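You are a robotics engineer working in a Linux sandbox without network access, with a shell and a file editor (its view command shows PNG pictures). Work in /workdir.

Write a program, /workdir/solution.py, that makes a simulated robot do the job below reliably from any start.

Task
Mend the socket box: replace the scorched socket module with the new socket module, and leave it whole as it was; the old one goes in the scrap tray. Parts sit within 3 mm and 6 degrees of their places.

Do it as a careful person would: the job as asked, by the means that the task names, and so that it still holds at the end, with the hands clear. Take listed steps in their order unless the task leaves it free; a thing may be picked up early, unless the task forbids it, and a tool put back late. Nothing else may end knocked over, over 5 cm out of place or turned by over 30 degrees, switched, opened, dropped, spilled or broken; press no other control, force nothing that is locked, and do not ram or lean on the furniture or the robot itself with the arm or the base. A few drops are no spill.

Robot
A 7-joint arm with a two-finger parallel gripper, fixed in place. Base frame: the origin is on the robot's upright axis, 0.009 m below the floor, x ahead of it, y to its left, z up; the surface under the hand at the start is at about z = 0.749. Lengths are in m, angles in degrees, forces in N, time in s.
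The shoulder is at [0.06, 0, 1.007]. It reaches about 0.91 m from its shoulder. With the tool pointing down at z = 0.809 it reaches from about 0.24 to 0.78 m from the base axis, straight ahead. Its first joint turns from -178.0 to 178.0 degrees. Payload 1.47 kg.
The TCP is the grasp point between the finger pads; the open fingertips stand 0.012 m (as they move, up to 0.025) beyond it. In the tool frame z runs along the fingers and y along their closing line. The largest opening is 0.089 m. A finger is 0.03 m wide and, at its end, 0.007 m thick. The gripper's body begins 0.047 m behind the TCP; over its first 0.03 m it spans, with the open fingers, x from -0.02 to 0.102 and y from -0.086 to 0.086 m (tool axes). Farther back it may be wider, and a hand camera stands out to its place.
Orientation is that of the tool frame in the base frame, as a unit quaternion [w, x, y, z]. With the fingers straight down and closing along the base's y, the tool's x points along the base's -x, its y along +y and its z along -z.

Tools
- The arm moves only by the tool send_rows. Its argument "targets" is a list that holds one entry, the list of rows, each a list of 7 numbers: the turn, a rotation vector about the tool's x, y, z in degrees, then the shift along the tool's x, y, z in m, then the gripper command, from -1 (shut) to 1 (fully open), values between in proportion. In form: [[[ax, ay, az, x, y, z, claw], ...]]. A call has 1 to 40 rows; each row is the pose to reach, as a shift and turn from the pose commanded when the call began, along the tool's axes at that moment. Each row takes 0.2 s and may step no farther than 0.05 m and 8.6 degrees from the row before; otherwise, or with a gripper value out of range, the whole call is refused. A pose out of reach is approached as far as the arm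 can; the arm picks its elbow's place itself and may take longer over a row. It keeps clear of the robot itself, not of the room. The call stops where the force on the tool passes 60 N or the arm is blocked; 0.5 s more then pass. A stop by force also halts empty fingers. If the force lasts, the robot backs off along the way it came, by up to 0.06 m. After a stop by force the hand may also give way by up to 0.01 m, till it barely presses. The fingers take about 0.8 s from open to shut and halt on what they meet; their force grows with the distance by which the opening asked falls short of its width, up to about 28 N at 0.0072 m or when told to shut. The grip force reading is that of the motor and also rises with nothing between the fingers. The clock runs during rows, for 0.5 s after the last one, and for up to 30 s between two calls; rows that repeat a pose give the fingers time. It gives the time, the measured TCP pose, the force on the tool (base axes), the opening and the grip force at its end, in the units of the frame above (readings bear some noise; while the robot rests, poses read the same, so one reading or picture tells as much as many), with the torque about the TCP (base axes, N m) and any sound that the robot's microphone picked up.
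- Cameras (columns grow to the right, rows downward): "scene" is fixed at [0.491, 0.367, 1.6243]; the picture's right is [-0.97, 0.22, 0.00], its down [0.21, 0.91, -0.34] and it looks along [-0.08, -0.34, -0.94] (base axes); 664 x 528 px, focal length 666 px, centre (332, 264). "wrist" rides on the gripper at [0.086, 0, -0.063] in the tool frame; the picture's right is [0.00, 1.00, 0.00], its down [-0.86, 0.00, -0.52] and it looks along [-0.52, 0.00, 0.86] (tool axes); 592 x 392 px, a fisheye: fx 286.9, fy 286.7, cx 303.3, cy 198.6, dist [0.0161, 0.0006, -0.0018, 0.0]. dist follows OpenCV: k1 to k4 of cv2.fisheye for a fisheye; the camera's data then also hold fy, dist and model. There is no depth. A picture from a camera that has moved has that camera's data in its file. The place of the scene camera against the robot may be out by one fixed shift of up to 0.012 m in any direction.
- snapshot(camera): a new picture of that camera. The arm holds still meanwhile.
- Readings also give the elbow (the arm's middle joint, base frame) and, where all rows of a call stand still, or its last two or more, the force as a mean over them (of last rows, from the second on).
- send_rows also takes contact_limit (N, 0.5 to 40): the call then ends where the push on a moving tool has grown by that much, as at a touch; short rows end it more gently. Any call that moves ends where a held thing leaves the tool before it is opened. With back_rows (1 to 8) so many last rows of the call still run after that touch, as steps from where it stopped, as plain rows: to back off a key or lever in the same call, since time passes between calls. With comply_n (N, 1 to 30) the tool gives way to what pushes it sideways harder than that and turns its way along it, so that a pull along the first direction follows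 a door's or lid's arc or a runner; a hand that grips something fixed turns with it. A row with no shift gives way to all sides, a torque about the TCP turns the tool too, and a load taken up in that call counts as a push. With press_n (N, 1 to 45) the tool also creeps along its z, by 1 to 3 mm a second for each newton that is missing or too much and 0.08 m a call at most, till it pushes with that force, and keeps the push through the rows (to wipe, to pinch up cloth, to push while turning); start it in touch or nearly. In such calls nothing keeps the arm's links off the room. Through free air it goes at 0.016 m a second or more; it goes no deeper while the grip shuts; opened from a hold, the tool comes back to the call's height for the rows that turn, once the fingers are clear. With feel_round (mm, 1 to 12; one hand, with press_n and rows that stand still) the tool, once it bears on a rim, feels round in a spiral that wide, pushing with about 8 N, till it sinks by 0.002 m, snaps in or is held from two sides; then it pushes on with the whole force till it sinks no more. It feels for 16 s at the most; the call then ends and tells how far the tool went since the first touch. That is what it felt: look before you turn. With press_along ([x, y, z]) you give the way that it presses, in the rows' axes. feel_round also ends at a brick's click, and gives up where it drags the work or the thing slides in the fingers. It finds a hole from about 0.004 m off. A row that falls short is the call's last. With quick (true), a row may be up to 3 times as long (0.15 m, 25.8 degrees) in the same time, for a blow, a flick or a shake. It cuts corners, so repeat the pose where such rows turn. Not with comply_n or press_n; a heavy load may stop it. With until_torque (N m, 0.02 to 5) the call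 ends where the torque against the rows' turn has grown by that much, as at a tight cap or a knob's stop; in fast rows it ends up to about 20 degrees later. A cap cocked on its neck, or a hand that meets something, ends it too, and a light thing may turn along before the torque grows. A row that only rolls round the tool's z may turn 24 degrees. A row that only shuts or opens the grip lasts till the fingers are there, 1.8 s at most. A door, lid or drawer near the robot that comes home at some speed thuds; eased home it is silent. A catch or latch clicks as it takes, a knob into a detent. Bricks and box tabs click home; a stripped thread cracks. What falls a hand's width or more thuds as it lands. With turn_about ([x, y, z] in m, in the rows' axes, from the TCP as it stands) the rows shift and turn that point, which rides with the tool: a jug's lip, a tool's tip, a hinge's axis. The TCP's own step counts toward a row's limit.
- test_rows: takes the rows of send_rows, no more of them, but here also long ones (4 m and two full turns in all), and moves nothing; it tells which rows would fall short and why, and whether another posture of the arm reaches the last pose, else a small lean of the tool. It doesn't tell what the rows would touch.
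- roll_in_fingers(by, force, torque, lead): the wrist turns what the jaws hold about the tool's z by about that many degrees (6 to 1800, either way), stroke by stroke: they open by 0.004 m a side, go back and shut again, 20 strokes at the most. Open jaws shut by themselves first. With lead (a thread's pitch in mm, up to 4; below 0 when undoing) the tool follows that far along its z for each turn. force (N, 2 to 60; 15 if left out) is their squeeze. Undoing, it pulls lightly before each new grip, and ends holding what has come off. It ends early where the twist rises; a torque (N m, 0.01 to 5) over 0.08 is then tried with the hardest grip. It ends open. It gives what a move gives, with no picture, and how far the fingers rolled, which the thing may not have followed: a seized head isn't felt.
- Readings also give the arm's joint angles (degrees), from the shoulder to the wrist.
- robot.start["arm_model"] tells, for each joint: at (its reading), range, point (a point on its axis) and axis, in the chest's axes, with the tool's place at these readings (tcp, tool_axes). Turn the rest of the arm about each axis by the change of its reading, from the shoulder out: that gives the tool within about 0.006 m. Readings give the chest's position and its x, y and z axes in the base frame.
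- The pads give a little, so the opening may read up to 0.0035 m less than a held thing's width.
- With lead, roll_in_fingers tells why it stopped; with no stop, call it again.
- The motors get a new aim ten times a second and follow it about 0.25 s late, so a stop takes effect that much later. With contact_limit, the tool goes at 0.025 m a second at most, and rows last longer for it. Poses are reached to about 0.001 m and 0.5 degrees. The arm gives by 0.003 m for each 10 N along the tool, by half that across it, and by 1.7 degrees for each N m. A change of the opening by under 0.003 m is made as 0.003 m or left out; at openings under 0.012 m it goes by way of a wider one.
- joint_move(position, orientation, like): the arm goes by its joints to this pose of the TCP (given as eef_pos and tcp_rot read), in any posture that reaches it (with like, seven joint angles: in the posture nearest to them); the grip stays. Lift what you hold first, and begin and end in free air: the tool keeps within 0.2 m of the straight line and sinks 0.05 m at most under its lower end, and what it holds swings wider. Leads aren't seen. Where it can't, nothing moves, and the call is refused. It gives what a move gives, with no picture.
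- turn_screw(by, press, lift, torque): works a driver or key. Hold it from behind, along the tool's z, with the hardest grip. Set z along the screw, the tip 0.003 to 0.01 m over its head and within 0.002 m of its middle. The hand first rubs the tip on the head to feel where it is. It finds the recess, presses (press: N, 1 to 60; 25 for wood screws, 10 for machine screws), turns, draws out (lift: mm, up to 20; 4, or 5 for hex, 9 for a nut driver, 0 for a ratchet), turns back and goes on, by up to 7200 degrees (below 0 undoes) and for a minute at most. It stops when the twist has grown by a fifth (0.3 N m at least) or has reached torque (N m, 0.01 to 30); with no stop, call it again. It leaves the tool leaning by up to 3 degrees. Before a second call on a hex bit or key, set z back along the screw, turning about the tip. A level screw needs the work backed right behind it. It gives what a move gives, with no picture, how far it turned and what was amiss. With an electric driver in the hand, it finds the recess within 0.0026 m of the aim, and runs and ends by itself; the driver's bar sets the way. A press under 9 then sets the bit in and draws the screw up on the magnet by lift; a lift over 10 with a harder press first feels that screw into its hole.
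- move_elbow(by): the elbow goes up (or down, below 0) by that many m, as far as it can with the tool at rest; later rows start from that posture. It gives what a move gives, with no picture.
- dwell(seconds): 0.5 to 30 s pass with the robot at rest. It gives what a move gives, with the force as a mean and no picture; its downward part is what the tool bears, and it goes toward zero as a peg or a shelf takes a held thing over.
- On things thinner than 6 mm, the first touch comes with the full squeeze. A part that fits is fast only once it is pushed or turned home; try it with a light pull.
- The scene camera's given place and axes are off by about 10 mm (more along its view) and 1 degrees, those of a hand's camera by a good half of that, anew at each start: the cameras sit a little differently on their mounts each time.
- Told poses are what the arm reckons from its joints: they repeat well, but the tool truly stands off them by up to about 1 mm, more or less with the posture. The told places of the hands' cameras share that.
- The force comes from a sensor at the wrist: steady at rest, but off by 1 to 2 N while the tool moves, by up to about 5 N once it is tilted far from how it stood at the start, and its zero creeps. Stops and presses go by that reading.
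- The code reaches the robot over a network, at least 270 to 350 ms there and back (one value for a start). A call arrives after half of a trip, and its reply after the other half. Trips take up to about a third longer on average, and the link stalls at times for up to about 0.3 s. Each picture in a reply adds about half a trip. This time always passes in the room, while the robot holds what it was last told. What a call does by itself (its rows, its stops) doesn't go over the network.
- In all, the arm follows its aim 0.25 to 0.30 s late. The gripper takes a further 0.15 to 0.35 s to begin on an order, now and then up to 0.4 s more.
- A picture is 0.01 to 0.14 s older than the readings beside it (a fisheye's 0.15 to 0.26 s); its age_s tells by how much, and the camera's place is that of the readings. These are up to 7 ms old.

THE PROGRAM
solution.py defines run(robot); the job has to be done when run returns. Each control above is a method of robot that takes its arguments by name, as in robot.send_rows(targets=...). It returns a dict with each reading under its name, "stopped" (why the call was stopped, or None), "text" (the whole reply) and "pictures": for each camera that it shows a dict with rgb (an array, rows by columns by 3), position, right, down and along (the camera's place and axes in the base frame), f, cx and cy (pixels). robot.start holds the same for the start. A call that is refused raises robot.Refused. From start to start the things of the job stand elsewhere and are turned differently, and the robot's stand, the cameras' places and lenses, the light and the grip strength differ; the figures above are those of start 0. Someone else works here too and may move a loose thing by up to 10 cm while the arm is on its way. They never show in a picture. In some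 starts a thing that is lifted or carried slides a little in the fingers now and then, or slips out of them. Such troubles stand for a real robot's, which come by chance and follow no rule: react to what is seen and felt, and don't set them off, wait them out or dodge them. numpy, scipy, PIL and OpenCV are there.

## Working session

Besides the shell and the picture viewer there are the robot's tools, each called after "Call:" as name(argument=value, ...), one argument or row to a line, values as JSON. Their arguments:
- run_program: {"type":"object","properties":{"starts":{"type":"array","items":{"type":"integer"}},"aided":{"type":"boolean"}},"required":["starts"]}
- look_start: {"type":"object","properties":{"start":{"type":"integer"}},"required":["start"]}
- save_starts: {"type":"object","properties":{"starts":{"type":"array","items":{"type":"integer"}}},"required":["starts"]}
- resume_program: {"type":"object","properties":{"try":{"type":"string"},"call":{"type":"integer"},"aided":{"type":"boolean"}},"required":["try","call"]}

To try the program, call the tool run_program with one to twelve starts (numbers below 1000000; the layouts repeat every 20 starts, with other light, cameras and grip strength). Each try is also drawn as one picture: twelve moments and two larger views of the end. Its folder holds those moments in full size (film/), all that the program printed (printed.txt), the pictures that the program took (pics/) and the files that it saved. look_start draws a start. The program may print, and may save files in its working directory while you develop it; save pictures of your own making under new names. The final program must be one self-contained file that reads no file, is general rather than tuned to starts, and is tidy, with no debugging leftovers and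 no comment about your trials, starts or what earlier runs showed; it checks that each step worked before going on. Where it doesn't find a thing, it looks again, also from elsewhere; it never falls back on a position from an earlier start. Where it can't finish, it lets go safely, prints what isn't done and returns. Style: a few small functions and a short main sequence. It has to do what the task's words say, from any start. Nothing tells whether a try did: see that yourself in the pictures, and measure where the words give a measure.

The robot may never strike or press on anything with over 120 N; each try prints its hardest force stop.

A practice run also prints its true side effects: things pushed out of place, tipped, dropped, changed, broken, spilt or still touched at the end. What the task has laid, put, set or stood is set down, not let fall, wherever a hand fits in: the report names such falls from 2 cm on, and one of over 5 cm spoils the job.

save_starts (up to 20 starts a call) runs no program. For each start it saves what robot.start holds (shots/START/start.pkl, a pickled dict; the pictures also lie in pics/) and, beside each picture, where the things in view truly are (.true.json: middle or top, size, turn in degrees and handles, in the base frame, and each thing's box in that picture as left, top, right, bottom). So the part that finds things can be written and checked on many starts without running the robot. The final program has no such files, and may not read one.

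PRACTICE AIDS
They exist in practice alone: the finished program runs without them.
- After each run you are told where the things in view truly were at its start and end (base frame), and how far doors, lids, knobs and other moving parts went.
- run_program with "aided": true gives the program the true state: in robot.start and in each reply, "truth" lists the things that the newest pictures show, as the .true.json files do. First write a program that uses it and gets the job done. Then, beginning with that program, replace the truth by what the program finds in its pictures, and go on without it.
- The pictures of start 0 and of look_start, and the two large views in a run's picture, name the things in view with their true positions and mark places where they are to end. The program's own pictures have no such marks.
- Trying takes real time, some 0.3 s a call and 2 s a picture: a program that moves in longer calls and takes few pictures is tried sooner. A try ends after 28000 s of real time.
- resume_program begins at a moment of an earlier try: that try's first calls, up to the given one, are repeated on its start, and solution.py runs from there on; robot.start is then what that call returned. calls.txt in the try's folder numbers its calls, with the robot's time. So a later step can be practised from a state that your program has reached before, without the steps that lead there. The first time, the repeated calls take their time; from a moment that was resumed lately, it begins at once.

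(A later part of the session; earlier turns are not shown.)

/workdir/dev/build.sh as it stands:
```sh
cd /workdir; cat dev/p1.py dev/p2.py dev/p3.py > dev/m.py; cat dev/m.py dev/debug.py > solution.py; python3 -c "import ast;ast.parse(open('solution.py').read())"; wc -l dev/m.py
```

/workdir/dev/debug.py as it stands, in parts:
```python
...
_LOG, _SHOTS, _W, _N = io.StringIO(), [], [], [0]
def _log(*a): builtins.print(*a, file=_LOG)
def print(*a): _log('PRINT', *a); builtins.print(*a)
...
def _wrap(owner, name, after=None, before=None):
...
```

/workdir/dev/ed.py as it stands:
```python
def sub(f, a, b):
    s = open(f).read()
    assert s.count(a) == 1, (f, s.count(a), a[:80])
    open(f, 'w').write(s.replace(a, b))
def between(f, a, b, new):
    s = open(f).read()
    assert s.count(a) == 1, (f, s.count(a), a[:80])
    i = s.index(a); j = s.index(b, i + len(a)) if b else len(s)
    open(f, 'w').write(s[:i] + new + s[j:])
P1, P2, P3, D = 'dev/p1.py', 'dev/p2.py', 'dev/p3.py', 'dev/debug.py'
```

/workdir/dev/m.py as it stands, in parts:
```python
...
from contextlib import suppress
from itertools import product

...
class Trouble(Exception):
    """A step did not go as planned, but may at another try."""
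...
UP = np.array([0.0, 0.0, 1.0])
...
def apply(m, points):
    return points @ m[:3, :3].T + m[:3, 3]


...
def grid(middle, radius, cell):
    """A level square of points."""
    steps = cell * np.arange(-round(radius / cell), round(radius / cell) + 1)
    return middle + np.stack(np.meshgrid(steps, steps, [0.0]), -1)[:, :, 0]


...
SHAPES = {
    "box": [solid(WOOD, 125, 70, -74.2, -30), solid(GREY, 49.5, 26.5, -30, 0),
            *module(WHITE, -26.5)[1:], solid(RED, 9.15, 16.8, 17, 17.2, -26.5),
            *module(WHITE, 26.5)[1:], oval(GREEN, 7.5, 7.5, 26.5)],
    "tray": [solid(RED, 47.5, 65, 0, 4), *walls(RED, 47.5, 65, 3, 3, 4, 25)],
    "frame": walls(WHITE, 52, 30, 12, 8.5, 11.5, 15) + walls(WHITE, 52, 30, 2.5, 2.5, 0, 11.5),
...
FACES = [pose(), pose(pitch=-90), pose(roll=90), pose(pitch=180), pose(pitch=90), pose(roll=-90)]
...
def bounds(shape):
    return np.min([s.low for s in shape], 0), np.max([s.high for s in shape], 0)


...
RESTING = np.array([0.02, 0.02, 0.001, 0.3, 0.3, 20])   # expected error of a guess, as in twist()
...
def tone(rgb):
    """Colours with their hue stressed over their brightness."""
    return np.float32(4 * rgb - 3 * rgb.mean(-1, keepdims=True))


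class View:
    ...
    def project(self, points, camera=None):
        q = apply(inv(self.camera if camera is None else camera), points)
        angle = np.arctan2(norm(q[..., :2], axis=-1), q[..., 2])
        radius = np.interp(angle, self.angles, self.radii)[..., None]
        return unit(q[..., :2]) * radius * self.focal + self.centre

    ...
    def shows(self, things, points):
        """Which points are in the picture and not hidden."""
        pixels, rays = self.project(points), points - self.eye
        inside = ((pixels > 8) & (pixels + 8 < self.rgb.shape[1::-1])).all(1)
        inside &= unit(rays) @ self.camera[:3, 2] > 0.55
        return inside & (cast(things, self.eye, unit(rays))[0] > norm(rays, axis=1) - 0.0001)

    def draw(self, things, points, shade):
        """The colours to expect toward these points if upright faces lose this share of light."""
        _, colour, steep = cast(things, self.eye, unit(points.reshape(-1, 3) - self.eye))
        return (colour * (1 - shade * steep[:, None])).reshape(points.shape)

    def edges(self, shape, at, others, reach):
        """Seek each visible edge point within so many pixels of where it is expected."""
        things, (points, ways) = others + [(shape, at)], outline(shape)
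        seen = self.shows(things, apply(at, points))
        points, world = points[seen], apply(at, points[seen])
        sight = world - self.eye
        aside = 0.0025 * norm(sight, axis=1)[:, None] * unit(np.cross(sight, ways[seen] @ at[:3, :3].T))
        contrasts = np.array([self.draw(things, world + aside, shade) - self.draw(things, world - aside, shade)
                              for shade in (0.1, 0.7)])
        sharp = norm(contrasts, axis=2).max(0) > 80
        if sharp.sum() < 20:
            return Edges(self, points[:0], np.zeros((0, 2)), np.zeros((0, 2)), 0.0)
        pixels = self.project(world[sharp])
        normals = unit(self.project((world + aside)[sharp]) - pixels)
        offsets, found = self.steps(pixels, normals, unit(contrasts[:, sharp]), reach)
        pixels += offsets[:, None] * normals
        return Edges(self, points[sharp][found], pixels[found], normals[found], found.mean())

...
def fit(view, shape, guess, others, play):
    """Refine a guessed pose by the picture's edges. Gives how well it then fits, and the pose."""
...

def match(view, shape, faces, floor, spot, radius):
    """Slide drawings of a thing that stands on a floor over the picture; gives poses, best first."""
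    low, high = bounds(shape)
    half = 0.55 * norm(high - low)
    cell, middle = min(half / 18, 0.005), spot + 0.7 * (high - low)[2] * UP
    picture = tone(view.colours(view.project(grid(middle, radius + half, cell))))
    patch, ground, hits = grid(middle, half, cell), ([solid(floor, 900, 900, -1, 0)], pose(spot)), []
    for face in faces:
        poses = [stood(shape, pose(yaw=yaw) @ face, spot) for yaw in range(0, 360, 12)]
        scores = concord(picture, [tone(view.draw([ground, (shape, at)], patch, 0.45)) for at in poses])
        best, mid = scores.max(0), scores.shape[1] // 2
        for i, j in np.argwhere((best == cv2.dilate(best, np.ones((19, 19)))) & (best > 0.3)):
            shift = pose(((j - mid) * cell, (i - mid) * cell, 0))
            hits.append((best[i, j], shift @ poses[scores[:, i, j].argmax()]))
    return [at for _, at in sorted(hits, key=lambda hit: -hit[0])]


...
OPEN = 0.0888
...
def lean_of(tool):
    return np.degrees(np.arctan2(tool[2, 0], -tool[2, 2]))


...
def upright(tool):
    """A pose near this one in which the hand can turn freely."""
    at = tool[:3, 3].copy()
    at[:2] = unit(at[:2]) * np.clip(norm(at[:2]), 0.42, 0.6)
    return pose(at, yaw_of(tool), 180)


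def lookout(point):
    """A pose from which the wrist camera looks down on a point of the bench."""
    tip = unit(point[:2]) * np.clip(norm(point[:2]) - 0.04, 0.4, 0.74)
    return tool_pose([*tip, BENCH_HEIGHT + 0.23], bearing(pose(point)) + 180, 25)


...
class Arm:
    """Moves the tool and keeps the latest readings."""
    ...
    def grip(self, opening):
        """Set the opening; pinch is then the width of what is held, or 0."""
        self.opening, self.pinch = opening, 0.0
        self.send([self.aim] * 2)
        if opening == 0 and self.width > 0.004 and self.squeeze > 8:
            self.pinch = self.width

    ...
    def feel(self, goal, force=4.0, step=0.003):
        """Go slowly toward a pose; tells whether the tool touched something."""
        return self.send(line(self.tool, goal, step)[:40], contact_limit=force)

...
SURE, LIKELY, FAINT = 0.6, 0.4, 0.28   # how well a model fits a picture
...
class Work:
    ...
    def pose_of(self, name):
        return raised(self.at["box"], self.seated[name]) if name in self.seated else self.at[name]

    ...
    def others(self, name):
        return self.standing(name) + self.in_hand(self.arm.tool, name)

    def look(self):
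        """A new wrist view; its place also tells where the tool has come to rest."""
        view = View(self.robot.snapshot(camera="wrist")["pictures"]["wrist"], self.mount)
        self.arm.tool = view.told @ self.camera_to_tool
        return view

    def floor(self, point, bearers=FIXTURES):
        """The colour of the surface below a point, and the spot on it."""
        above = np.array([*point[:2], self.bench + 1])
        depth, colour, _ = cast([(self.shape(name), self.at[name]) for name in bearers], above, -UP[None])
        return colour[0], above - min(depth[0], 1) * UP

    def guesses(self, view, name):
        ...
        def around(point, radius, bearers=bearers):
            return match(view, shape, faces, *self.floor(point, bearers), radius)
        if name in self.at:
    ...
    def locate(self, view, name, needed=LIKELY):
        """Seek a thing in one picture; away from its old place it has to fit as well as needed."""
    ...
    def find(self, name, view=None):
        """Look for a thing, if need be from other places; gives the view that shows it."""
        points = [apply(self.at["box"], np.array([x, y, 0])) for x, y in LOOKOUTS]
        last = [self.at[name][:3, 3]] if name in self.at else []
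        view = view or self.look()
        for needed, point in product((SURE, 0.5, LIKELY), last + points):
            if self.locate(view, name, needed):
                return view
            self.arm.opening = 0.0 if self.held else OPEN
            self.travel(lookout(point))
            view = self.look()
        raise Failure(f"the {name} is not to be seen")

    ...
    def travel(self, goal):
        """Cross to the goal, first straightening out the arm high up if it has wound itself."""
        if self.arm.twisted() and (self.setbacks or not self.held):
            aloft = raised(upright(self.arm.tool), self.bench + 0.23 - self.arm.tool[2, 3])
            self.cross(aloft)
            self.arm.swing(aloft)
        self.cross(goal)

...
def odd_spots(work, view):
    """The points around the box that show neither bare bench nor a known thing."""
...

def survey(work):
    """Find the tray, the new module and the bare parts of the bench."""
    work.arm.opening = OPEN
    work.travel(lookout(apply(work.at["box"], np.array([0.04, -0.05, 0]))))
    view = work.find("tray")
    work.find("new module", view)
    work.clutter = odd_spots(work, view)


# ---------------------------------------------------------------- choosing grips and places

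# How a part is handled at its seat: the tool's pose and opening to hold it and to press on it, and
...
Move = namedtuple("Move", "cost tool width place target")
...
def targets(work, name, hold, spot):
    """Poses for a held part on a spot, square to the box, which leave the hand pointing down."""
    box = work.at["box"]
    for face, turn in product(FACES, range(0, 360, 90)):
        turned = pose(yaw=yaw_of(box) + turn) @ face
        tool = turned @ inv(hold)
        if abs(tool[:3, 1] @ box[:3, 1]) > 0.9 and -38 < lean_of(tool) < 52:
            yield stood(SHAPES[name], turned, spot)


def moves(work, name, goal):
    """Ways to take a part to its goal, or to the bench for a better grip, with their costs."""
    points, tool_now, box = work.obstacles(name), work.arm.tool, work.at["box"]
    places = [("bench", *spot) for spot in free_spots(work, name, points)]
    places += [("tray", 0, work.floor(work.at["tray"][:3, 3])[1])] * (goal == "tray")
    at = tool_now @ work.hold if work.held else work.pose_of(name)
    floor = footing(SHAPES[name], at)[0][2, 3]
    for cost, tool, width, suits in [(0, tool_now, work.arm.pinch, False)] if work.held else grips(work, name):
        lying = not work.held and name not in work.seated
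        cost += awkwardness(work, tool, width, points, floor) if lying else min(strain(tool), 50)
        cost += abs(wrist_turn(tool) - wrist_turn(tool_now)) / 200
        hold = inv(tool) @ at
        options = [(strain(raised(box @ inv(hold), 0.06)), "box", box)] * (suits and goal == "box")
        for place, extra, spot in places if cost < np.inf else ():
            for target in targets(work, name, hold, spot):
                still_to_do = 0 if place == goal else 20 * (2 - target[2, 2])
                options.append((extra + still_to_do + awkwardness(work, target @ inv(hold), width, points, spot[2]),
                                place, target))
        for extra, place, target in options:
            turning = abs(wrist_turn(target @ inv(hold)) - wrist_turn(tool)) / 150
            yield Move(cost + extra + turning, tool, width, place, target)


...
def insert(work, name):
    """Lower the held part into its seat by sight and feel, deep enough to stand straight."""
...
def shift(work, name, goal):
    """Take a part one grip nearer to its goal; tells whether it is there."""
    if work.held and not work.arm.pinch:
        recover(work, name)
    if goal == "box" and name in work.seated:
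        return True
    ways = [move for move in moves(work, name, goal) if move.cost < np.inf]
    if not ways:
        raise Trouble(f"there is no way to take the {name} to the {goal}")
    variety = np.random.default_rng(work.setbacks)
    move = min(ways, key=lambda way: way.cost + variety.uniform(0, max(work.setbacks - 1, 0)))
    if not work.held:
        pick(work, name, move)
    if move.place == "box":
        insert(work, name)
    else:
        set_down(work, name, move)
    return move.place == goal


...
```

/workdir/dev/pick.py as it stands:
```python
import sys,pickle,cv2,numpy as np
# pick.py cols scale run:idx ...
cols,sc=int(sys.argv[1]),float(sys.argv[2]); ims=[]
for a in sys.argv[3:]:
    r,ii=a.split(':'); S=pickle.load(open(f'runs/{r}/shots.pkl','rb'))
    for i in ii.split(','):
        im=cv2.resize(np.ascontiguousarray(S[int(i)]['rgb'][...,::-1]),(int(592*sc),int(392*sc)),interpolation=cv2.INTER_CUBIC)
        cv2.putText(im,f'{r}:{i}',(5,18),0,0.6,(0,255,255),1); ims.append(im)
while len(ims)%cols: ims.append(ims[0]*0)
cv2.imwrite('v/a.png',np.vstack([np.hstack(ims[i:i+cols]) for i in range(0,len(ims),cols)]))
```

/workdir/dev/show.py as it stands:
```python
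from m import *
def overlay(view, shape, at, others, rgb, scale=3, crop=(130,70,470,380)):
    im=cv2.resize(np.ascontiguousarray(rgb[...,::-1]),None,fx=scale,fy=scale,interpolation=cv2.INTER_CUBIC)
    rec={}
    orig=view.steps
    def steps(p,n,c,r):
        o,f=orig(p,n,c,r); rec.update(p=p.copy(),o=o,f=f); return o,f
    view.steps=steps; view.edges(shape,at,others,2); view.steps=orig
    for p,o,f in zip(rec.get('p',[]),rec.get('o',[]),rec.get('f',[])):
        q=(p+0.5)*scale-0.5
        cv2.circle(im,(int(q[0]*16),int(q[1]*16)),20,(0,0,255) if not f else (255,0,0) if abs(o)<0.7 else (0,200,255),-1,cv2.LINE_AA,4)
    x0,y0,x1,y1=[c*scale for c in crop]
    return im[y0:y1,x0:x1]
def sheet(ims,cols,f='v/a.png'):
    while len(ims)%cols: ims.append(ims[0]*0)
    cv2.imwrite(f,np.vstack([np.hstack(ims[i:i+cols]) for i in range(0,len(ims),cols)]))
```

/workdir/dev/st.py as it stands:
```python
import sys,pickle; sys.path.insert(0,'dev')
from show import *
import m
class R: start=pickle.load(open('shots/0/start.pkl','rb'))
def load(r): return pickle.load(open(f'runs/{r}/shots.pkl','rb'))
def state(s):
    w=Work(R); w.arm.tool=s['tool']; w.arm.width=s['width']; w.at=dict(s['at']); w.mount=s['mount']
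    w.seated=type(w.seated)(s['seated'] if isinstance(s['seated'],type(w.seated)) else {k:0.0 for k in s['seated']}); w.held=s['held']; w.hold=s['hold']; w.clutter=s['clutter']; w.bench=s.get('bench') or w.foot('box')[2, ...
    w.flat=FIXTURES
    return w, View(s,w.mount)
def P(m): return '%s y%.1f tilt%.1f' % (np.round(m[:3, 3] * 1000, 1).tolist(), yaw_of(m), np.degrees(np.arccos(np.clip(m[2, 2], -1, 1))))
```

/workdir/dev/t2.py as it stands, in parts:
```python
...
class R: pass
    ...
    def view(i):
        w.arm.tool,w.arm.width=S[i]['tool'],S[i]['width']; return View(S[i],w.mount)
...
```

```bash
cd /workdir && grep -B1 "LOCATE frame" runs/039_start28/log.txt | grep -o "shot.*" | tr '\n' ' '; for r in 039_start29 039_start22 038_start18 039_start24 039_start26; do echo == $r; grep -B4 -A1 "left the tool" runs/$r/log.txt | grep -v "feel\|^LOCATE\|shot" | sed 's/elbow.*//; s/contact_limit/lim/; s/M \[[^]]*\]//' | cut -c1-170; done; python3 dev/pick.py 3 0.8 039_start28:18,19,20,23,24,34
```

```text
shot 17 shot 18 shot 19 shot 20 shot 21 shot 22 shot 23 shot 24 shot 25 shot 26 shot 27 shot 28 shot 29 shot 30 shot 31 shot 32 shot 33 shot 34 shot 35 shot 36 == 039_start29
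  #127 t197  [0.4105, -0.2293, 0.8118] F [-0.2, 0.8, -0.2]  w 0.048 g 27.5   
SETDOWN new module
  #129 t200  [0.4106, -0.2295, 0.8125] F [-0.3, 0.3, -0.1]  w 0.048 g 27.8   
  #131 t204  [0.4112, -0.2276, 0.8159] F [-0.2, 0.5, -0.3]  w 0.0336 g 1.1 stopped in row 18: the held thing left the tool  
  #132 t205  [0.4112, -0.2275, 0.8159] F [-0.3, 0.2, -0.2]  w 0.0 g 21.9   
--
  #163 t252 {'lim': 6} [0.4111, -0.2275, 0.7791] F [0.1, 0.4, 0.2]  w 0.048 g 27.8   
  #165 t253  [0.411, -0.2271, 0.8115] F [-0.5, 0.7, -0.4]  w 0.048 g 28.2   
SETDOWN new module
  #167 t256  [0.4107, -0.2272, 0.8112] F [0.2, 0.7, 0.2]  w 0.0368 g 0.3 stopped in row 8: the held thing left the tool  
  #168 t257  [0.411, -0.2274, 0.8113] F [0.0, 0.2, 0.5]  w 0.0 g 22.7   
== 039_start22
  #110 t171 {'lim': 6} [0.3543, -0.1786, 0.7735] F [0.0, -0.1, -0.1]  w 0.0479 g 27.7   
  #112 t172  [0.3542, -0.1785, 0.8052] F [0.0, -0.5, 0.5]  w 0.0476 g 0.1   
SETDOWN new module
  #114 t174  [0.3542, -0.1782, 0.8049] F [-0.5, -0.4, -0.1]  w 0.0 g 22.6 stopped in row 1: the held thing left the tool  
  #115 t175  [0.3544, -0.1782, 0.8048] F [-0.2, -0.2, 0.0]  w 0.0 g 22.7   
--
  #152 t225  [0.3564, -0.164, 0.8206] F [0.2, -0.7, -0.2]  w 0.0479 g 27.7   
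INSERT new module
  #154 t227  [0.3559, -0.1638, 0.9214] F [-0.1, -0.2, 0.2]  w 0.0479 g 27.8   
  #156 t229  [0.3815, -0.1757, 0.9205] F [-0.1, -0.3, -0.1]  w 0.0479 g 27.7   
  #158 t231  [0.3996, -0.1657, 0.9201] F [-0.3, -0.3, 0.0]  w 0.0227 g 2.2 stopped in row 4: the held thing left the tool [('heard', 'thud')] 
  #159 t232  [0.3994, -0.1655, 0.9202] F [-0.4, -0.3, -0.3]  w 0.0 g 21.8   
== 038_start18
  #105 t156  [0.3644, 0.3763, 0.7632] F [-0.1, -0.3, -0.2]  w 0.048 g 21.0   
  #106 t158 {'lim': 6} [0.3651, 0.3767, 0.7717] F [-0.4, -0.3, -0.4]  w 0.048 g 21.0   
  #108 t160  [0.3644, 0.3763, 0.8034] F [-0.2, -0.3, -0.2]  w 0.036 g 1.0 stopped in row 2: the held thing left the tool  
  #109 t161  [0.3644, 0.3763, 0.8032] F [-0.1, -0.3, -0.2]  w 0.0 g 17.3   
== 039_start24
  #120 t189 {'lim': 6} [0.4283, -0.0571, 0.7737] F [-0.1, 0.3, -0.6]  w 0.0481 g 25.5   
  #122 t191  [0.4278, -0.0582, 0.8062] F [-0.2, -0.1, -0.3]  w 0.0481 g 24.9   
SETDOWN new module
  #124 t194  [0.429, -0.0902, 0.8122] F [-0.6, -0.1, -0.2]  w 0.0304 g 1.9 stopped in row 12: the held thing left the tool  
  #125 t196  [0.4289, -0.0901, 0.8126] F [-0.4, 0.1, 0.0]  w 0.0 g 20.8   
== 039_start26
  #77 t134  [0.5284, 0.0967, 0.7721] F [-0.3, 0.0, 0.4]  w 0.048 g 27.6   
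  #78 t136 {'lim': 6} [0.5282, 0.0968, 0.7801] F [-0.4, 0.0, -0.2]  w 0.048 g 27.5   
  #80 t138  [0.5282, 0.0969, 0.8118] F [-0.6, -0.1, 0.5]  w 0.0244 g 2.1 stopped in row 2: the held thing left the tool  
  #81 t139  [0.5282, 0.0969, 0.8116] F [-0.7, 0.1, 0.7]  w 0.0 g 22.5   
```

View /workdir/v/a.png

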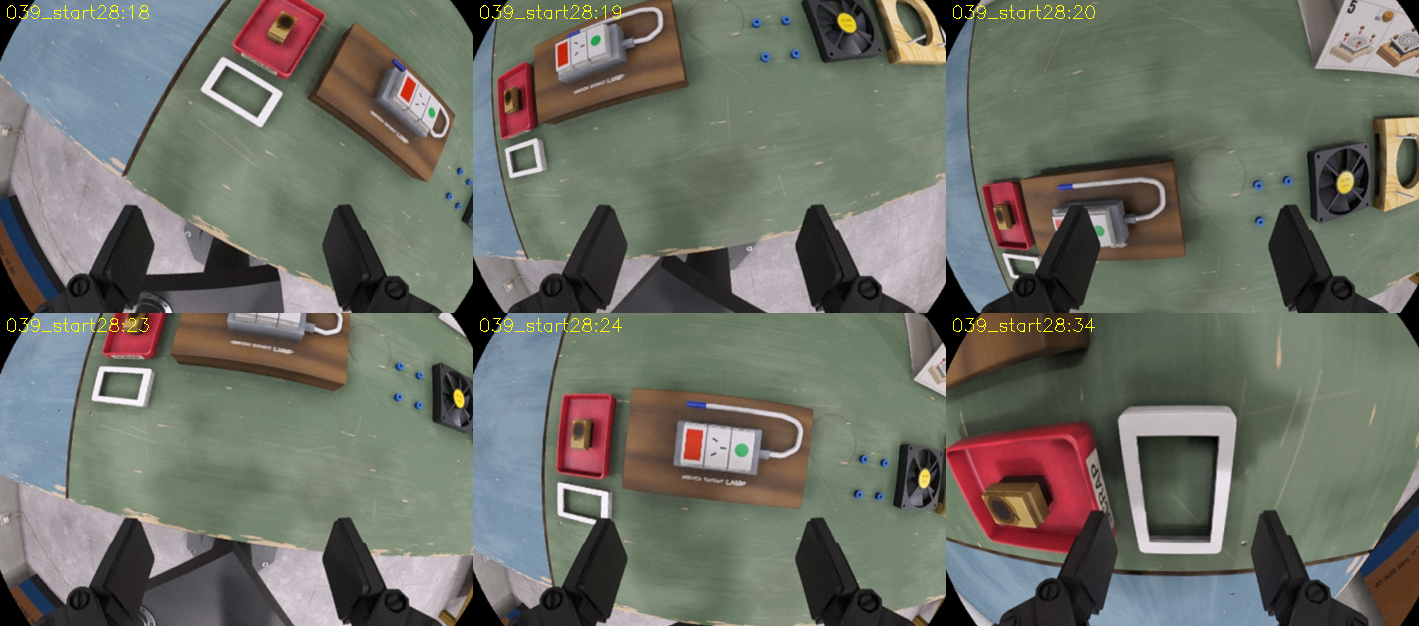

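```bash
cd /workdir && cat > dev/bench_make.py <<'E'
from st import *
import glob
TN={'frame':'cover frame','new module':'new socket module','old module':'scorched socket module'}
C=[];seen=set()
for d in sorted(glob.glob('runs/0[2-9]*/shots.pkl'))[::-1]:
    r=d.split('/')[1]
    for i,s in enumerate(load(r)):
        if 'tray' not in s['at'] or 'dist' not in s or 'tool' not in s: continue
        w,v=state(s)
        for n,t in TN.items():
            t=s['truth'].get(t)
            if not t or n==s['held'] or n in w.seated: continue
            c=np.array(t['centre']); px=v.project(c)
            if not v.shows(w.others(n),c[None]+0.012*UP)[0] or norm((c-v.eye)[:2])>1.0*(v.eye[2]-w.bench) or not 45<px[1]<350: continue
            key=(r[4:],n,tuple(np.round(c*50)),tuple(np.round(v.eye*20)))
            if key in seen: continue
            seen.add(key); C.append((r,i,n,c,s))
pickle.dump(C,open('dev/bench.pkl','wb')); print(len(C),[sum(c[2]==n for c in C) for n in TN])
E
cat > dev/bench.py <<'E'
from st import *
import time
C=pickle.load(open('dev/bench.pkl','rb'))[int(sys.argv[1])::2]; R_={}
t0=time.time()
for r,i,n,c,s in C:
    w,v=state(s); w.at.pop(n,None)
    ok=w.locate(v,n,0.5)
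    lo,hi=bounds(SHAPES[n]); e=norm(apply(w.at[n],(lo+hi)/2)-c) if ok else 0
    k='miss' if not ok else 'ok' if e<0.01 else 'WRONG'
    R_.setdefault((n,k),[]).append(r[1:3]+'_'+r[9:]+':%d'%i)
for k in sorted(R_): print(k,len(R_[k]),*(R_[k] if k[1]!='ok' else []))
print('s/case',(time.time()-t0)/len(C))
E
cat > dev/bench.sh <<'E'
(OMP_NUM_THREADS=1 python3 dev/bench.py 0 > /tmp/a.txt 2>&1 &  OMP_NUM_THREADS=1 python3 dev/bench.py 1 > /tmp/b.txt 2>&1; wait); cat /tmp/a.txt /tmp/b.txt | sort
E
OMP_NUM_THREADS=1 python3 dev/bench_make.py && sh dev/bench.sh
```

```text
377 [170, 160, 47]
('frame', 'WRONG') 2 35_14:64 35_14:78
('frame', 'miss') 11 39_28:18 39_28:23 39_28:35 35_14:65 35_14:71 35_14:76 35_14:84 35_14:86 35_14:104 35_14:108 35_14:112
('frame', 'miss') 14 39_28:17 39_28:21 39_28:22 39_28:24 35_14:63 35_14:68 35_14:75 35_14:77 35_14:80 35_14:85 35_14:99 35_14:107 35_14:109 35_14:115
('frame', 'ok') 66
('frame', 'ok') 77
('new module', 'WRONG') 1 35_11:6
('new module', 'WRONG') 1 39_26:7
('new module', 'miss') 1 22_8:25
('new module', 'miss') 2 39_21:11 38_16:10
('new module', 'ok') 74
('new module', 'ok') 81
('old module', 'WRONG') 1 35_13:11
('old module', 'WRONG') 1 35_14:70
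('old module', 'miss') 1 39_21:9
('old module', 'ok') 14
('old module', 'ok') 30
s/case 1.4231002103714716
s/case 1.8182132091928036
```

```bash
cd /workdir && cat > /tmp/e.py <<'E'
import sys; sys.path.insert(0,'dev'); from ed import *
sub(P1,'def match(view, shape, faces, floor, spot, radius):','def match(view, shape, others, faces, floor, spot, radius):')
sub(P1,'''    picture = tone(view.colours(view.project(grid(middle, radius + half, cell))))
''','''    picture = tone(view.blank_out(others, grid(middle, radius + half, cell), floor))
''')
sub(P1,'''    def edges(self, shape''','''    def blank_out(self, things, points, floor):
        """The colours seen toward these points, with the things painted over like the floor."""
        colours, bare = self.colours(self.project(points)), (self.draw(things, points, 0) == floor).all(2)
        if bare.any():
            colours[cv2.erode(np.uint8(bare), None) == 0] = np.median(colours[bare], 0)
        return colours

    def edges(self, shape''')
sub(P2,'return match(view, shape, faces,','return match(view, shape, self.others(name), faces,')
E
python3 /tmp/e.py && sh dev/build.sh && sed -i "s/^t0=time.time()/C=[c for c in C if not (c[0]=='035_start14' and c[1]>61)]; t0=time.time()/" dev/bench.py && sh dev/bench.sh; python3 dev/pick.py 3 0.8 035_start11:6 039_start26:7 022_start8:25 039_start21:11 038_start16:10 035_start13:11
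```

```text
1019 dev/m.py
('frame', 'miss') 1 30_0:10
('frame', 'miss') 3 39_23:9 30_0:11 22_1:9
('frame', 'ok') 67
('frame', 'ok') 78
('new module', 'WRONG') 1 35_11:6
('new module', 'WRONG') 1 39_26:7
('new module', 'miss') 1 22_8:25
('new module', 'miss') 2 39_21:11 38_16:10
('new module', 'ok') 74
('new module', 'ok') 81
('old module', 'miss') 2 39_21:9 35_13:11
('old module', 'ok') 13
('old module', 'ok') 30
s/case 1.2326797496127544
s/case 1.5407688105847201
```

View /workdir/v/a.png

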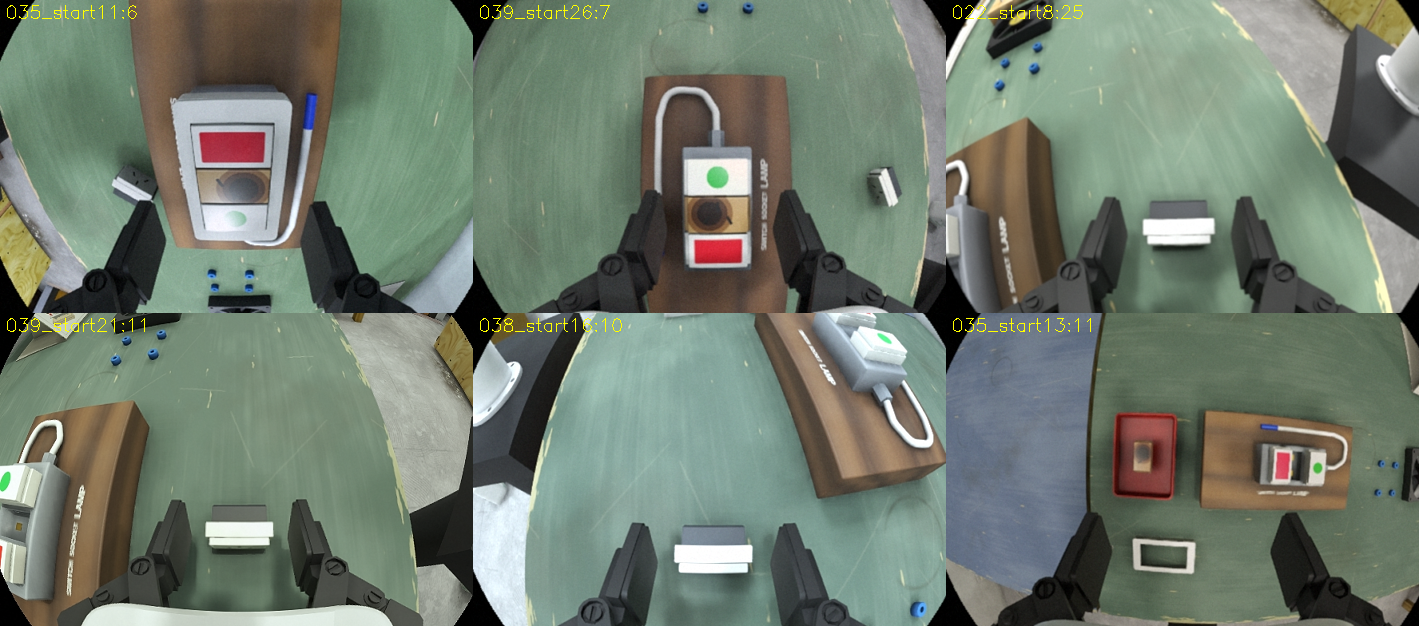

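```bash
cd /workdir && cat > dev/t19.py <<'E'
from st import *
ims=[]
for a in sys.argv[2:]:
    r,i=a.split(':'); s=load(r)[int(i)]; w,v=state(s); n=sys.argv[1]; w.at.pop(n,None)
    c=np.array(s['truth'][{'frame':'cover frame','new module':'new socket module','old module':'scorched socket module'}[n]]['centre'])
    fl,spot=w.floor(c); pts=grid(spot+0.0105*UP,0.12,0.0037)
    for im in (v.colours(v.project(pts)),v.blank_out(w.others(n),pts,fl)): ims.append(cv2.resize(np.uint8(im.clip(0,255))[::-1,:,::-1],(330,330),interpolation=0))
    hits=match(v,SHAPES[n],w.others(n),FACES[:4],fl,spot,0.03)
    print(a,c,[('%.2f'%fit(v,SHAPES[n],h,w.others(n),RESTING)[0],P(h)) for h in hits[:4]])
    print('   coarse',[P(h) for h in match(v,SHAPES[n],w.others(n),FACES[:4],*w.floor(v.eye,()),1.1*(v.eye[2]-w.bench))[:6]])
sheet(ims,4)
E
OMP_NUM_THREADS=1 python3 dev/t19.py frame 030_start0:10 039_start23:9 030_start0:11 022_start1:9
```

```text
030_start0:10 [0.389 0.25  0.757] [('0.69', '[389.0, 250.0, 748.9] y96.0 tilt0.0')]
   coarse []
039_start23:9 [0.382 0.177 0.746] [('0.77', '[382.0, 180.7, 738.2] y84.0 tilt0.0')]
   coarse []
030_start0:11 [0.389 0.25  0.757] [('0.68', '[389.0, 250.0, 748.9] y96.0 tilt0.0')]
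   coarse []
022_start1:9 [0.246 0.51  0.75 ] [('0.70', '[246.0, 510.0, 743.1] y132.0 tilt0.0'), ('0.29', '[246.9, 524.7, 773.1] y120.0 tilt90.0')]
   coarse []
```

View /workdir/v/a.png

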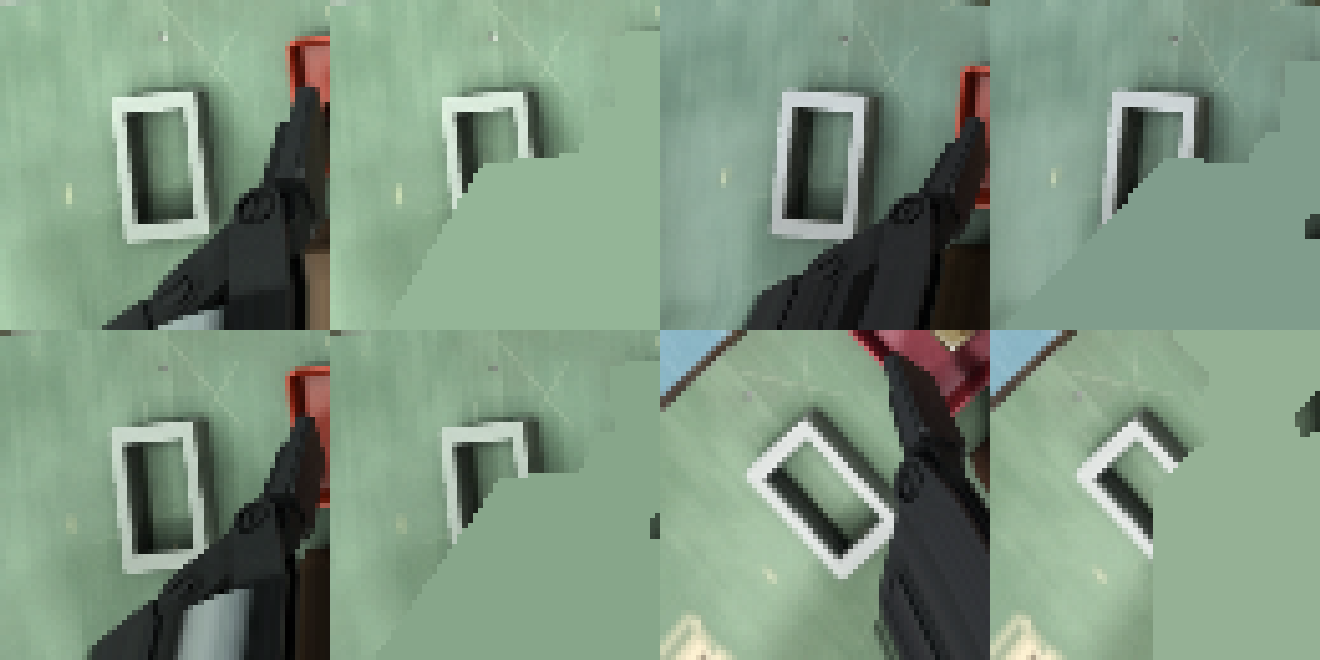

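```bash
cd /workdir && cat > /tmp/e.py <<'E'
import sys; sys.path.insert(0,'dev'); from ed import *
sub(P1,'(best > 0.3))','(best > 0.2))')
sub(P1,'from itertools import product','from copy import copy\nfrom itertools import product')
sub(P2,'''        for needed, point in product((SURE, 0.5, LIKELY), last + points):''','''        for (needed, aside), point in product(((SURE, 0), (0.5, 0.03), (LIKELY, -0.03)), last + points):''')
sub(P2,'self.travel(lookout(point))','self.travel(lookout(point + aside))')
between(P3,'def survey(work):','# ---------------------------------------------------------------- choosing','''def survey(work):
    """Find the tray, the new module and the bare parts of the bench."""
    overview = lookout(apply(work.at["box"], np.array([0.04, -0.05, 0])))
    work.arm.opening = OPEN
    work.travel(overview)
    work.find("new module", work.find("tray"))
    work.travel(overview)
    work.clutter = odd_spots(work, work.look())


''')
sub(P3,'''        if abs(tool[:3, 1] @ box[:3, 1]) > 0.9 and -38 < lean_of(tool) < 52:''','''        if abs(turned[:3, 1] @ box[:3, 0]) < 0.1 and abs(tool[2, 1]) < 0.4 and -38 < lean_of(tool) < 52:''')
sub(P3,'''            yield Move(cost + extra + turning, tool, width, place, target)
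''','''            if cost + extra < np.inf:
                yield Move(cost + extra + turning, tool, width, place, target)


def leads_on(work, name, goal, move):
    """Whether a move leaves a part so that the next one takes it to its goal or further upright."""
    later = copy(work)
    later.at, later.held = {**work.at, name: move.target}, None
    later.seated = {part: proud for part, proud in work.seated.items() if part != name}
    return any(m.place == goal or m.target[2, 2] > move.target[2, 2] + 0.5 for m in moves(later, name, goal))


def best_move(work, name, goal):
    """The cheapest move that is no dead end; the more setbacks, the more the choice varies."""
    chance, variety, dead_ends = np.random.default_rng(work.setbacks), max(work.setbacks - 1, 0), set()
    for move in sorted(moves(work, name, goal), key=lambda m: m.cost + chance.uniform(0, variety)):
        if move.place == goal or (move.target.tobytes() not in dead_ends and leads_on(work, name, goal, move)):
            return move
        dead_ends.add(move.target.tobytes())
    raise Trouble(f"there is no way to take the {name} to the {goal}")
''')
between(P3,'    ways = [move for move in moves(work, name, goal)','    if not work.held:\n        pick','    move = best_move(work, name, goal)\n')
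E
python3 /tmp/e.py && sh dev/build.sh && cat dev/ed.py && cat > dev/x_drop.py <<'E'
_send = Arm.send
_DROPS = {}
_R = []
def _dropping(self, poses, **options):
    w = _W[0]
    if not _R: _R.append(np.random.default_rng(int(self.robot.start["pictures"]["wrist"]["rgb"].sum()) + SEED))
    if self.pinch and not options and w.held and self.opening == 0 and not np.allclose(poses[0], poses[-1]):
        k = int(_R[0].integers(len(poses)))
        x, y, z = (inv(w.at["box"]) @ poses[k] @ w.hold)[:3, 3]
        key = (w.held, "new module" in w.seated)
        if -0.2 < x < 0.15 and abs(y) < 0.11 and _DROPS.get(key, 0) < NDROP and _R[0].random() < (0.15 if np.hypot(x, y) < 0.01 else 0.8):
            _DROPS[key] = _DROPS.get(key, 0) + 1
            _send(self, poses[:k + 1])
            _log("DROP", w.held, np.round(np.array([x, y, z]) * 1000))
            self.opening, self.pinch = self.width + 0.01, 0.0
            _send(self, [self.aim] * 2); self.grip(0.0)
            raise Trouble("test drop")
    return _send(self, poses, **options)
Arm.send = _dropping
def _truth(n):
    t = _SHOTS[-1]['truth'].get({'frame': 'cover frame', 'new module': 'new socket module', 'old module': 'scorched socket module'}[n]); w = _W[0]
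    at = w.pose_of(n); mid = apply(at, sum(bounds(SHAPES[n])) / 2)
    return 'RECOVERED %s shot %d mid %s' % (n, len(_SHOTS) - 1, np.round(apply(inv(w.at['box']), mid) * 1000)) + (' err %.1f true tilt %s' % (1000 * norm(mid - t['centre']), t['tilt']) if t else ' NOT IN VIEW')
_wrap(None, 'recover', lambda r, w, n: _truth(n))
SEED, NDROP = 0, 1
E
cat dev/m.py dev/debug.py dev/x_drop.py > solution.py; sed -n '/^def survey/,/^Part =/p;/^def shift/,/^def bring/p' dev/m.py
```

```text
1036 dev/m.py
def sub(f, a, b):
    s = open(f).read()
    assert s.count(a) == 1, (f, s.count(a), a[:80])
    open(f, 'w').write(s.replace(a, b))
def between(f, a, b, new):
    s = open(f).read()
    assert s.count(a) == 1, (f, s.count(a), a[:80])
    i = s.index(a); j = s.index(b, i + len(a)) if b else len(s)
    open(f, 'w').write(s[:i] + new + s[j:])
P1, P2, P3, D = 'dev/p1.py', 'dev/p2.py', 'dev/p3.py', 'dev/debug.py'
def survey(work):
    """Find the tray, the new module and the bare parts of the bench."""
    overview = lookout(apply(work.at["box"], np.array([0.04, -0.05, 0])))
    work.arm.opening = OPEN
    work.travel(overview)
    work.find("new module", work.find("tray"))
    work.travel(overview)
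    work.clutter = odd_spots(work, work.look())


# ---------------------------------------------------------------- choosing grips and places

# How a part is handled at its seat: the tool's pose and opening to hold it and to press on it, and
# the heights over the seat at which it is still free, has entered, and stands straight by itself.
Part = namedtuple("Part", "grip width press spread free entered steady")
def shift(work, name, goal):
    """Take a part one grip nearer to its goal; tells whether it is there."""
    if work.held and not work.arm.pinch:
        recover(work, name)
    if goal == "box" and name in work.seated:
        return True
    move = best_move(work, name, goal)
    if not work.held:
        pick(work, name, move)
    if move.place == "box":
        insert(work, name)
    else:
        set_down(work, name, move)
    return move.place == goal


def bring(work, name, goal):
```

Call:
run_program(
  starts=[31,32,33,34,35,36],
  aided=true,
)

```text
start 31: the program ran to its end; ended at 422 s after 267 calls; force stops 0; side effects: none; picture: runs/040_start31/film.png
truly, at the start (base frame, m): switch module middle [0.542, 0.423, 0.822], turned -54.0 degrees; new socket module middle [0.503, 0.282, 0.758], turned -90.0 degrees; lamp module middle [0.573, 0.38, 0.822], turned -54.0 degrees; cover frame middle [0.558, 0.402, 0.827], turned -54.0 degrees; scorched socket module middle [0.558, 0.402, 0.822], turned -54.0 degrees; mod scrap top [0.432, 0.574, 0.75], turned -54.0 degrees; scrap tray middle [0.432, 0.574, 0.758], turned -54.0 degrees
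truly, at the end (base frame, m): switch module middle [0.541, 0.422, 0.822], turned -54.0 degrees; new socket module middle [0.557, 0.401, 0.822], turned -54.0 degrees; lamp module middle [0.572, 0.379, 0.822], turned -54.0 degrees; cover frame middle [0.557, 0.401, 0.827], turned -54.0 degrees; scorched socket module middle [0.433, 0.574, 0.765], turned -54.0 degrees; mod scrap top [0.433, 0.575, 0.75], turned -54.0 degrees; socket block middle [0.557, 0.401, 0.783], turned -54.0 degrees; scrap tray middle [0.433, 0.575, 0.758], turned -54.0 degrees; rubber damper middle [0.715, 0.211, 0.751], turned 126.0 degrees; rubber damper middle [0.666, 0.176, 0.751], turned 126.0 degrees; rubber damper middle [0.744, 0.17, 0.751], turned 126.0 degrees; rubber damper middle [0.696, 0.135, 0.751], turned 126.0 degrees; square fan middle [0.793, 0.078, 0.758], turned -51.0 degrees
Setback: test drop.
The socket box is mended.

start 32: the program ran to its end; ended at 1362 s after 903 calls; force stops 0; side effects: none; picture: runs/040_start32/film.png
truly, at the start (base frame, m): switch module middle [0.459, 0.422, 0.811], turned -45.0 degrees; new socket module middle [0.702, 0.335, 0.748], turned -129.0 degrees; lamp module middle [0.497, 0.385, 0.811], turned -45.0 degrees; cover frame middle [0.478, 0.403, 0.817], turned -45.0 degrees; scorched socket module middle [0.478, 0.403, 0.811], turned -45.0 degrees; mod scrap top [0.327, 0.553, 0.739], turned -45.0 degrees; scrap tray middle [0.327, 0.553, 0.747], turned -45.0 degrees
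truly, at the end (base frame, m): 
Setback: the new module is not where it was.
Setback: test drop.
Setback: test drop.
Setback: the fingers missed the frame.
Setback: the frame is not where it was.
Setback: the frame does not go in.
Setback: the frame is not where it was.
Setback: the frame is not where it was.
Setback: the fingers missed the frame.
Setback: the fingers missed the frame.
Setback: the fingers missed the frame.
Setback: the fingers missed the frame.
Setback: the fingers missed the frame.
Setback: the fingers missed the frame.
Setback: the frame is not where it was.
Setback: the frame is not where it was.
Setback: the frame is not where it was.
Setback: the frame is not where it was.
Setback: the frame does not go in.
Setback: the frame does not go in.
Setback: the frame is not where it was.
Setback: the fingers missed the frame.
Setback: the frame is not where it was.
Setback: the fingers missed the frame.
Stopped: the frame could not be taken to the box. Not done: put the cover frame back.

start 33: the program ran to its end; ended at 681 s after 442 calls; force stops 0; side effects: none; picture: runs/040_start33/film.png
truly, at the start (base frame, m): switch module middle [0.549, -0.212, 0.81], turned -104.0 degrees; new socket module middle [0.39, -0.245, 0.747], turned 66.0 degrees; lamp module middle [0.536, -0.264, 0.81], turned -104.0 degrees; cover frame middle [0.542, -0.238, 0.816], turned -104.0 degrees; scorched socket module middle [0.542, -0.238, 0.81], turned -104.0 degrees; mod scrap top [0.593, -0.031, 0.738], turned -104.0 degrees
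truly, at the end (base frame, m): switch module middle [0.546, -0.212, 0.81], turned -104.0 degrees; new socket module middle [0.54, -0.238, 0.81], turned -104.0 degrees; lamp module middle [0.534, -0.264, 0.81], turned -104.0 degrees; cover frame middle [0.54, -0.238, 0.816], turned 76.0 degrees; scorched socket module middle [0.593, -0.033, 0.754], turned -104.0 degrees; mod scrap top [0.594, -0.031, 0.738], turned -104.0 degrees; socket block middle [0.54, -0.238, 0.771], turned -104.0 degrees; scrap tray middle [0.594, -0.031, 0.747], turned -104.0 degrees; rubber damper middle [0.498, -0.482, 0.739], turned 76.0 degrees; rubber damper middle [0.439, -0.467, 0.739], turned 76.0 degrees; rubber damper middle [0.486, -0.53, 0.739], turned 76.0 degrees; rubber damper middle [0.427, -0.516, 0.739], turned 76.0 degrees; square fan middle [0.446, -0.627, 0.747], turned -101.0 degrees
Setback: test drop.
Setback: the frame is not where it was.
Setback: a part slipped in the fingers.
Setback: test drop.
Setback: a part slipped in the fingers.
Setback: a part slipped in the fingers.
Setback: a part slipped in the fingers.
Setback: test drop.
The socket box is mended.

start 34: the program ran to its end; ended at 394 s after 270 calls; force stops 1, the hardest at 60 N; side effects: none; picture: runs/040_start34/film.png
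truly, at the start (base frame, m): switch module middle [0.489, 0.519, 0.823], turned -45.0 degrees; new socket module middle [0.514, 0.32, 0.76], turned 19.0 degrees; lamp module middle [0.526, 0.482, 0.823], turned -45.0 degrees; cover frame middle [0.507, 0.5, 0.829], turned -45.0 degrees; scorched socket module middle [0.507, 0.5, 0.823], turned -45.0 degrees; mod scrap top [0.358, 0.652, 0.751], turned -45.0 degrees; socket block middle [0.507, 0.5, 0.784], turned -45.0 degrees; rubber damper middle [0.649, 0.293, 0.752], turned 135.0 degrees; rubber damper middle [0.684, 0.257, 0.752], turned 135.0 degrees
truly, at the end (base frame, m): switch module middle [0.489, 0.52, 0.823], turned -45.0 degrees; new socket module middle [0.508, 0.501, 0.823], turned -45.0 degrees; lamp module middle [0.526, 0.482, 0.823], turned -45.0 degrees; cover frame middle [0.508, 0.501, 0.829], turned -45.0 degrees; scorched socket module middle [0.357, 0.653, 0.764], turned -45.0 degrees; mod scrap top [0.358, 0.652, 0.751], turned -45.0 degrees; socket block middle [0.508, 0.501, 0.784], turned -45.0 degrees; scrap tray middle [0.358, 0.652, 0.76], turned -45.0 degrees; rubber damper middle [0.692, 0.335, 0.752], turned 135.0 degrees; rubber damper middle [0.649, 0.293, 0.752], turned 135.0 degrees; rubber damper middle [0.727, 0.3, 0.752], turned 135.0 degrees; rubber damper middle [0.684, 0.257, 0.752], turned 135.0 degrees
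Setback: test drop.
Setback: test drop.
The socket box is mended.

start 35: the program ran to its end; ended at 557 s after 361 calls; force stops 1, the hardest at 63 N; side effects: none; picture: runs/040_start35/film.png
truly, at the start (base frame, m): switch module middle [0.563, 0.402, 0.809], turned -48.0 degrees; new socket module middle [0.435, 0.273, 0.746], turned 65.0 degrees; lamp module middle [0.598, 0.362, 0.809], turned -48.0 degrees; cover frame middle [0.58, 0.382, 0.815], turned -48.0 degrees; scorched socket module middle [0.58, 0.382, 0.809], turned -48.0 degrees; mod scrap top [0.437, 0.539, 0.737], turned -48.0 degrees; socket block middle [0.58, 0.382, 0.77], turned -48.0 degrees; scrap tray middle [0.437, 0.539, 0.746], turned -48.0 degrees; rubber damper middle [0.714, 0.169, 0.738], turned 132.0 degrees
truly, at the end (base frame, m): switch module middle [0.563, 0.402, 0.809], turned -48.0 degrees; new socket module middle [0.581, 0.382, 0.809], turned -48.0 degrees; lamp module middle [0.599, 0.362, 0.809], turned -48.0 degrees; cover frame middle [0.581, 0.382, 0.815], turned 132.0 degrees; scorched socket module middle [0.44, 0.544, 0.752], turned 131.0 degrees; mod scrap top [0.437, 0.54, 0.737], turned -48.0 degrees; socket block middle [0.581, 0.382, 0.77], turned -48.0 degrees; scrap tray middle [0.437, 0.54, 0.746], turned -48.0 degrees; rubber damper middle [0.758, 0.21, 0.738], turned 132.0 degrees; rubber damper middle [0.714, 0.169, 0.738], turned 132.0 degrees; rubber damper middle [0.792, 0.173, 0.738], turned 132.0 degrees; rubber damper middle [0.747, 0.132, 0.738], turned 132.0 degrees
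Setback: test drop.
Setback: test drop.
Setback: test drop.
The socket box is mended.

start 36: the program ran to its end; ended at 438 s after 312 calls; force stops 1, the hardest at 60 N; side effects: none; picture: runs/040_start36/film.png
truly, at the start (base frame, m): switch module middle [0.541, -0.065, 0.812], turned -91.0 degrees; new socket module middle [0.382, -0.242, 0.749], turned 82.0 degrees; lamp module middle [0.541, -0.118, 0.812], turned -91.0 degrees; cover frame middle [0.541, -0.092, 0.818], turned -91.0 degrees; scorched socket module middle [0.541, -0.092, 0.812], turned -91.0 degrees; mod scrap top [0.545, 0.121, 0.74], turned -91.0 degrees; scrap tray middle [0.545, 0.121, 0.749], turned -91.0 degrees
truly, at the end (base frame, m): switch module middle [0.541, -0.065, 0.812], turned -91.0 degrees; new socket module middle [0.54, -0.092, 0.812], turned -91.0 degrees; lamp module middle [0.54, -0.118, 0.812], turned -91.0 degrees; cover frame middle [0.435, 0.149, 0.744], turned -89.0 degrees; scorched socket module middle [0.548, 0.121, 0.753], turned -92.0 degrees; mod scrap top [0.548, 0.122, 0.74], turned -92.0 degrees; scrap tray middle [0.548, 0.122, 0.749], turned -92.0 degrees; socket block middle [0.54, -0.092, 0.773], turned -91.0 degrees
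Setback: test drop.
Setback: test drop.
Setback: the frame is not where it was.
Setback: the fingers met something beside the frame.
Setback: the fingers met something beside the frame.
Setback: the fingers met something beside the frame.
Setback: the fingers met something beside the frame.
Setback: the fingers met something beside the frame.
Setback: the fingers met something beside the frame.
Setback: the fingers met something beside the frame.
Stopped: too many setbacks. Not done: put the cover frame back.
```

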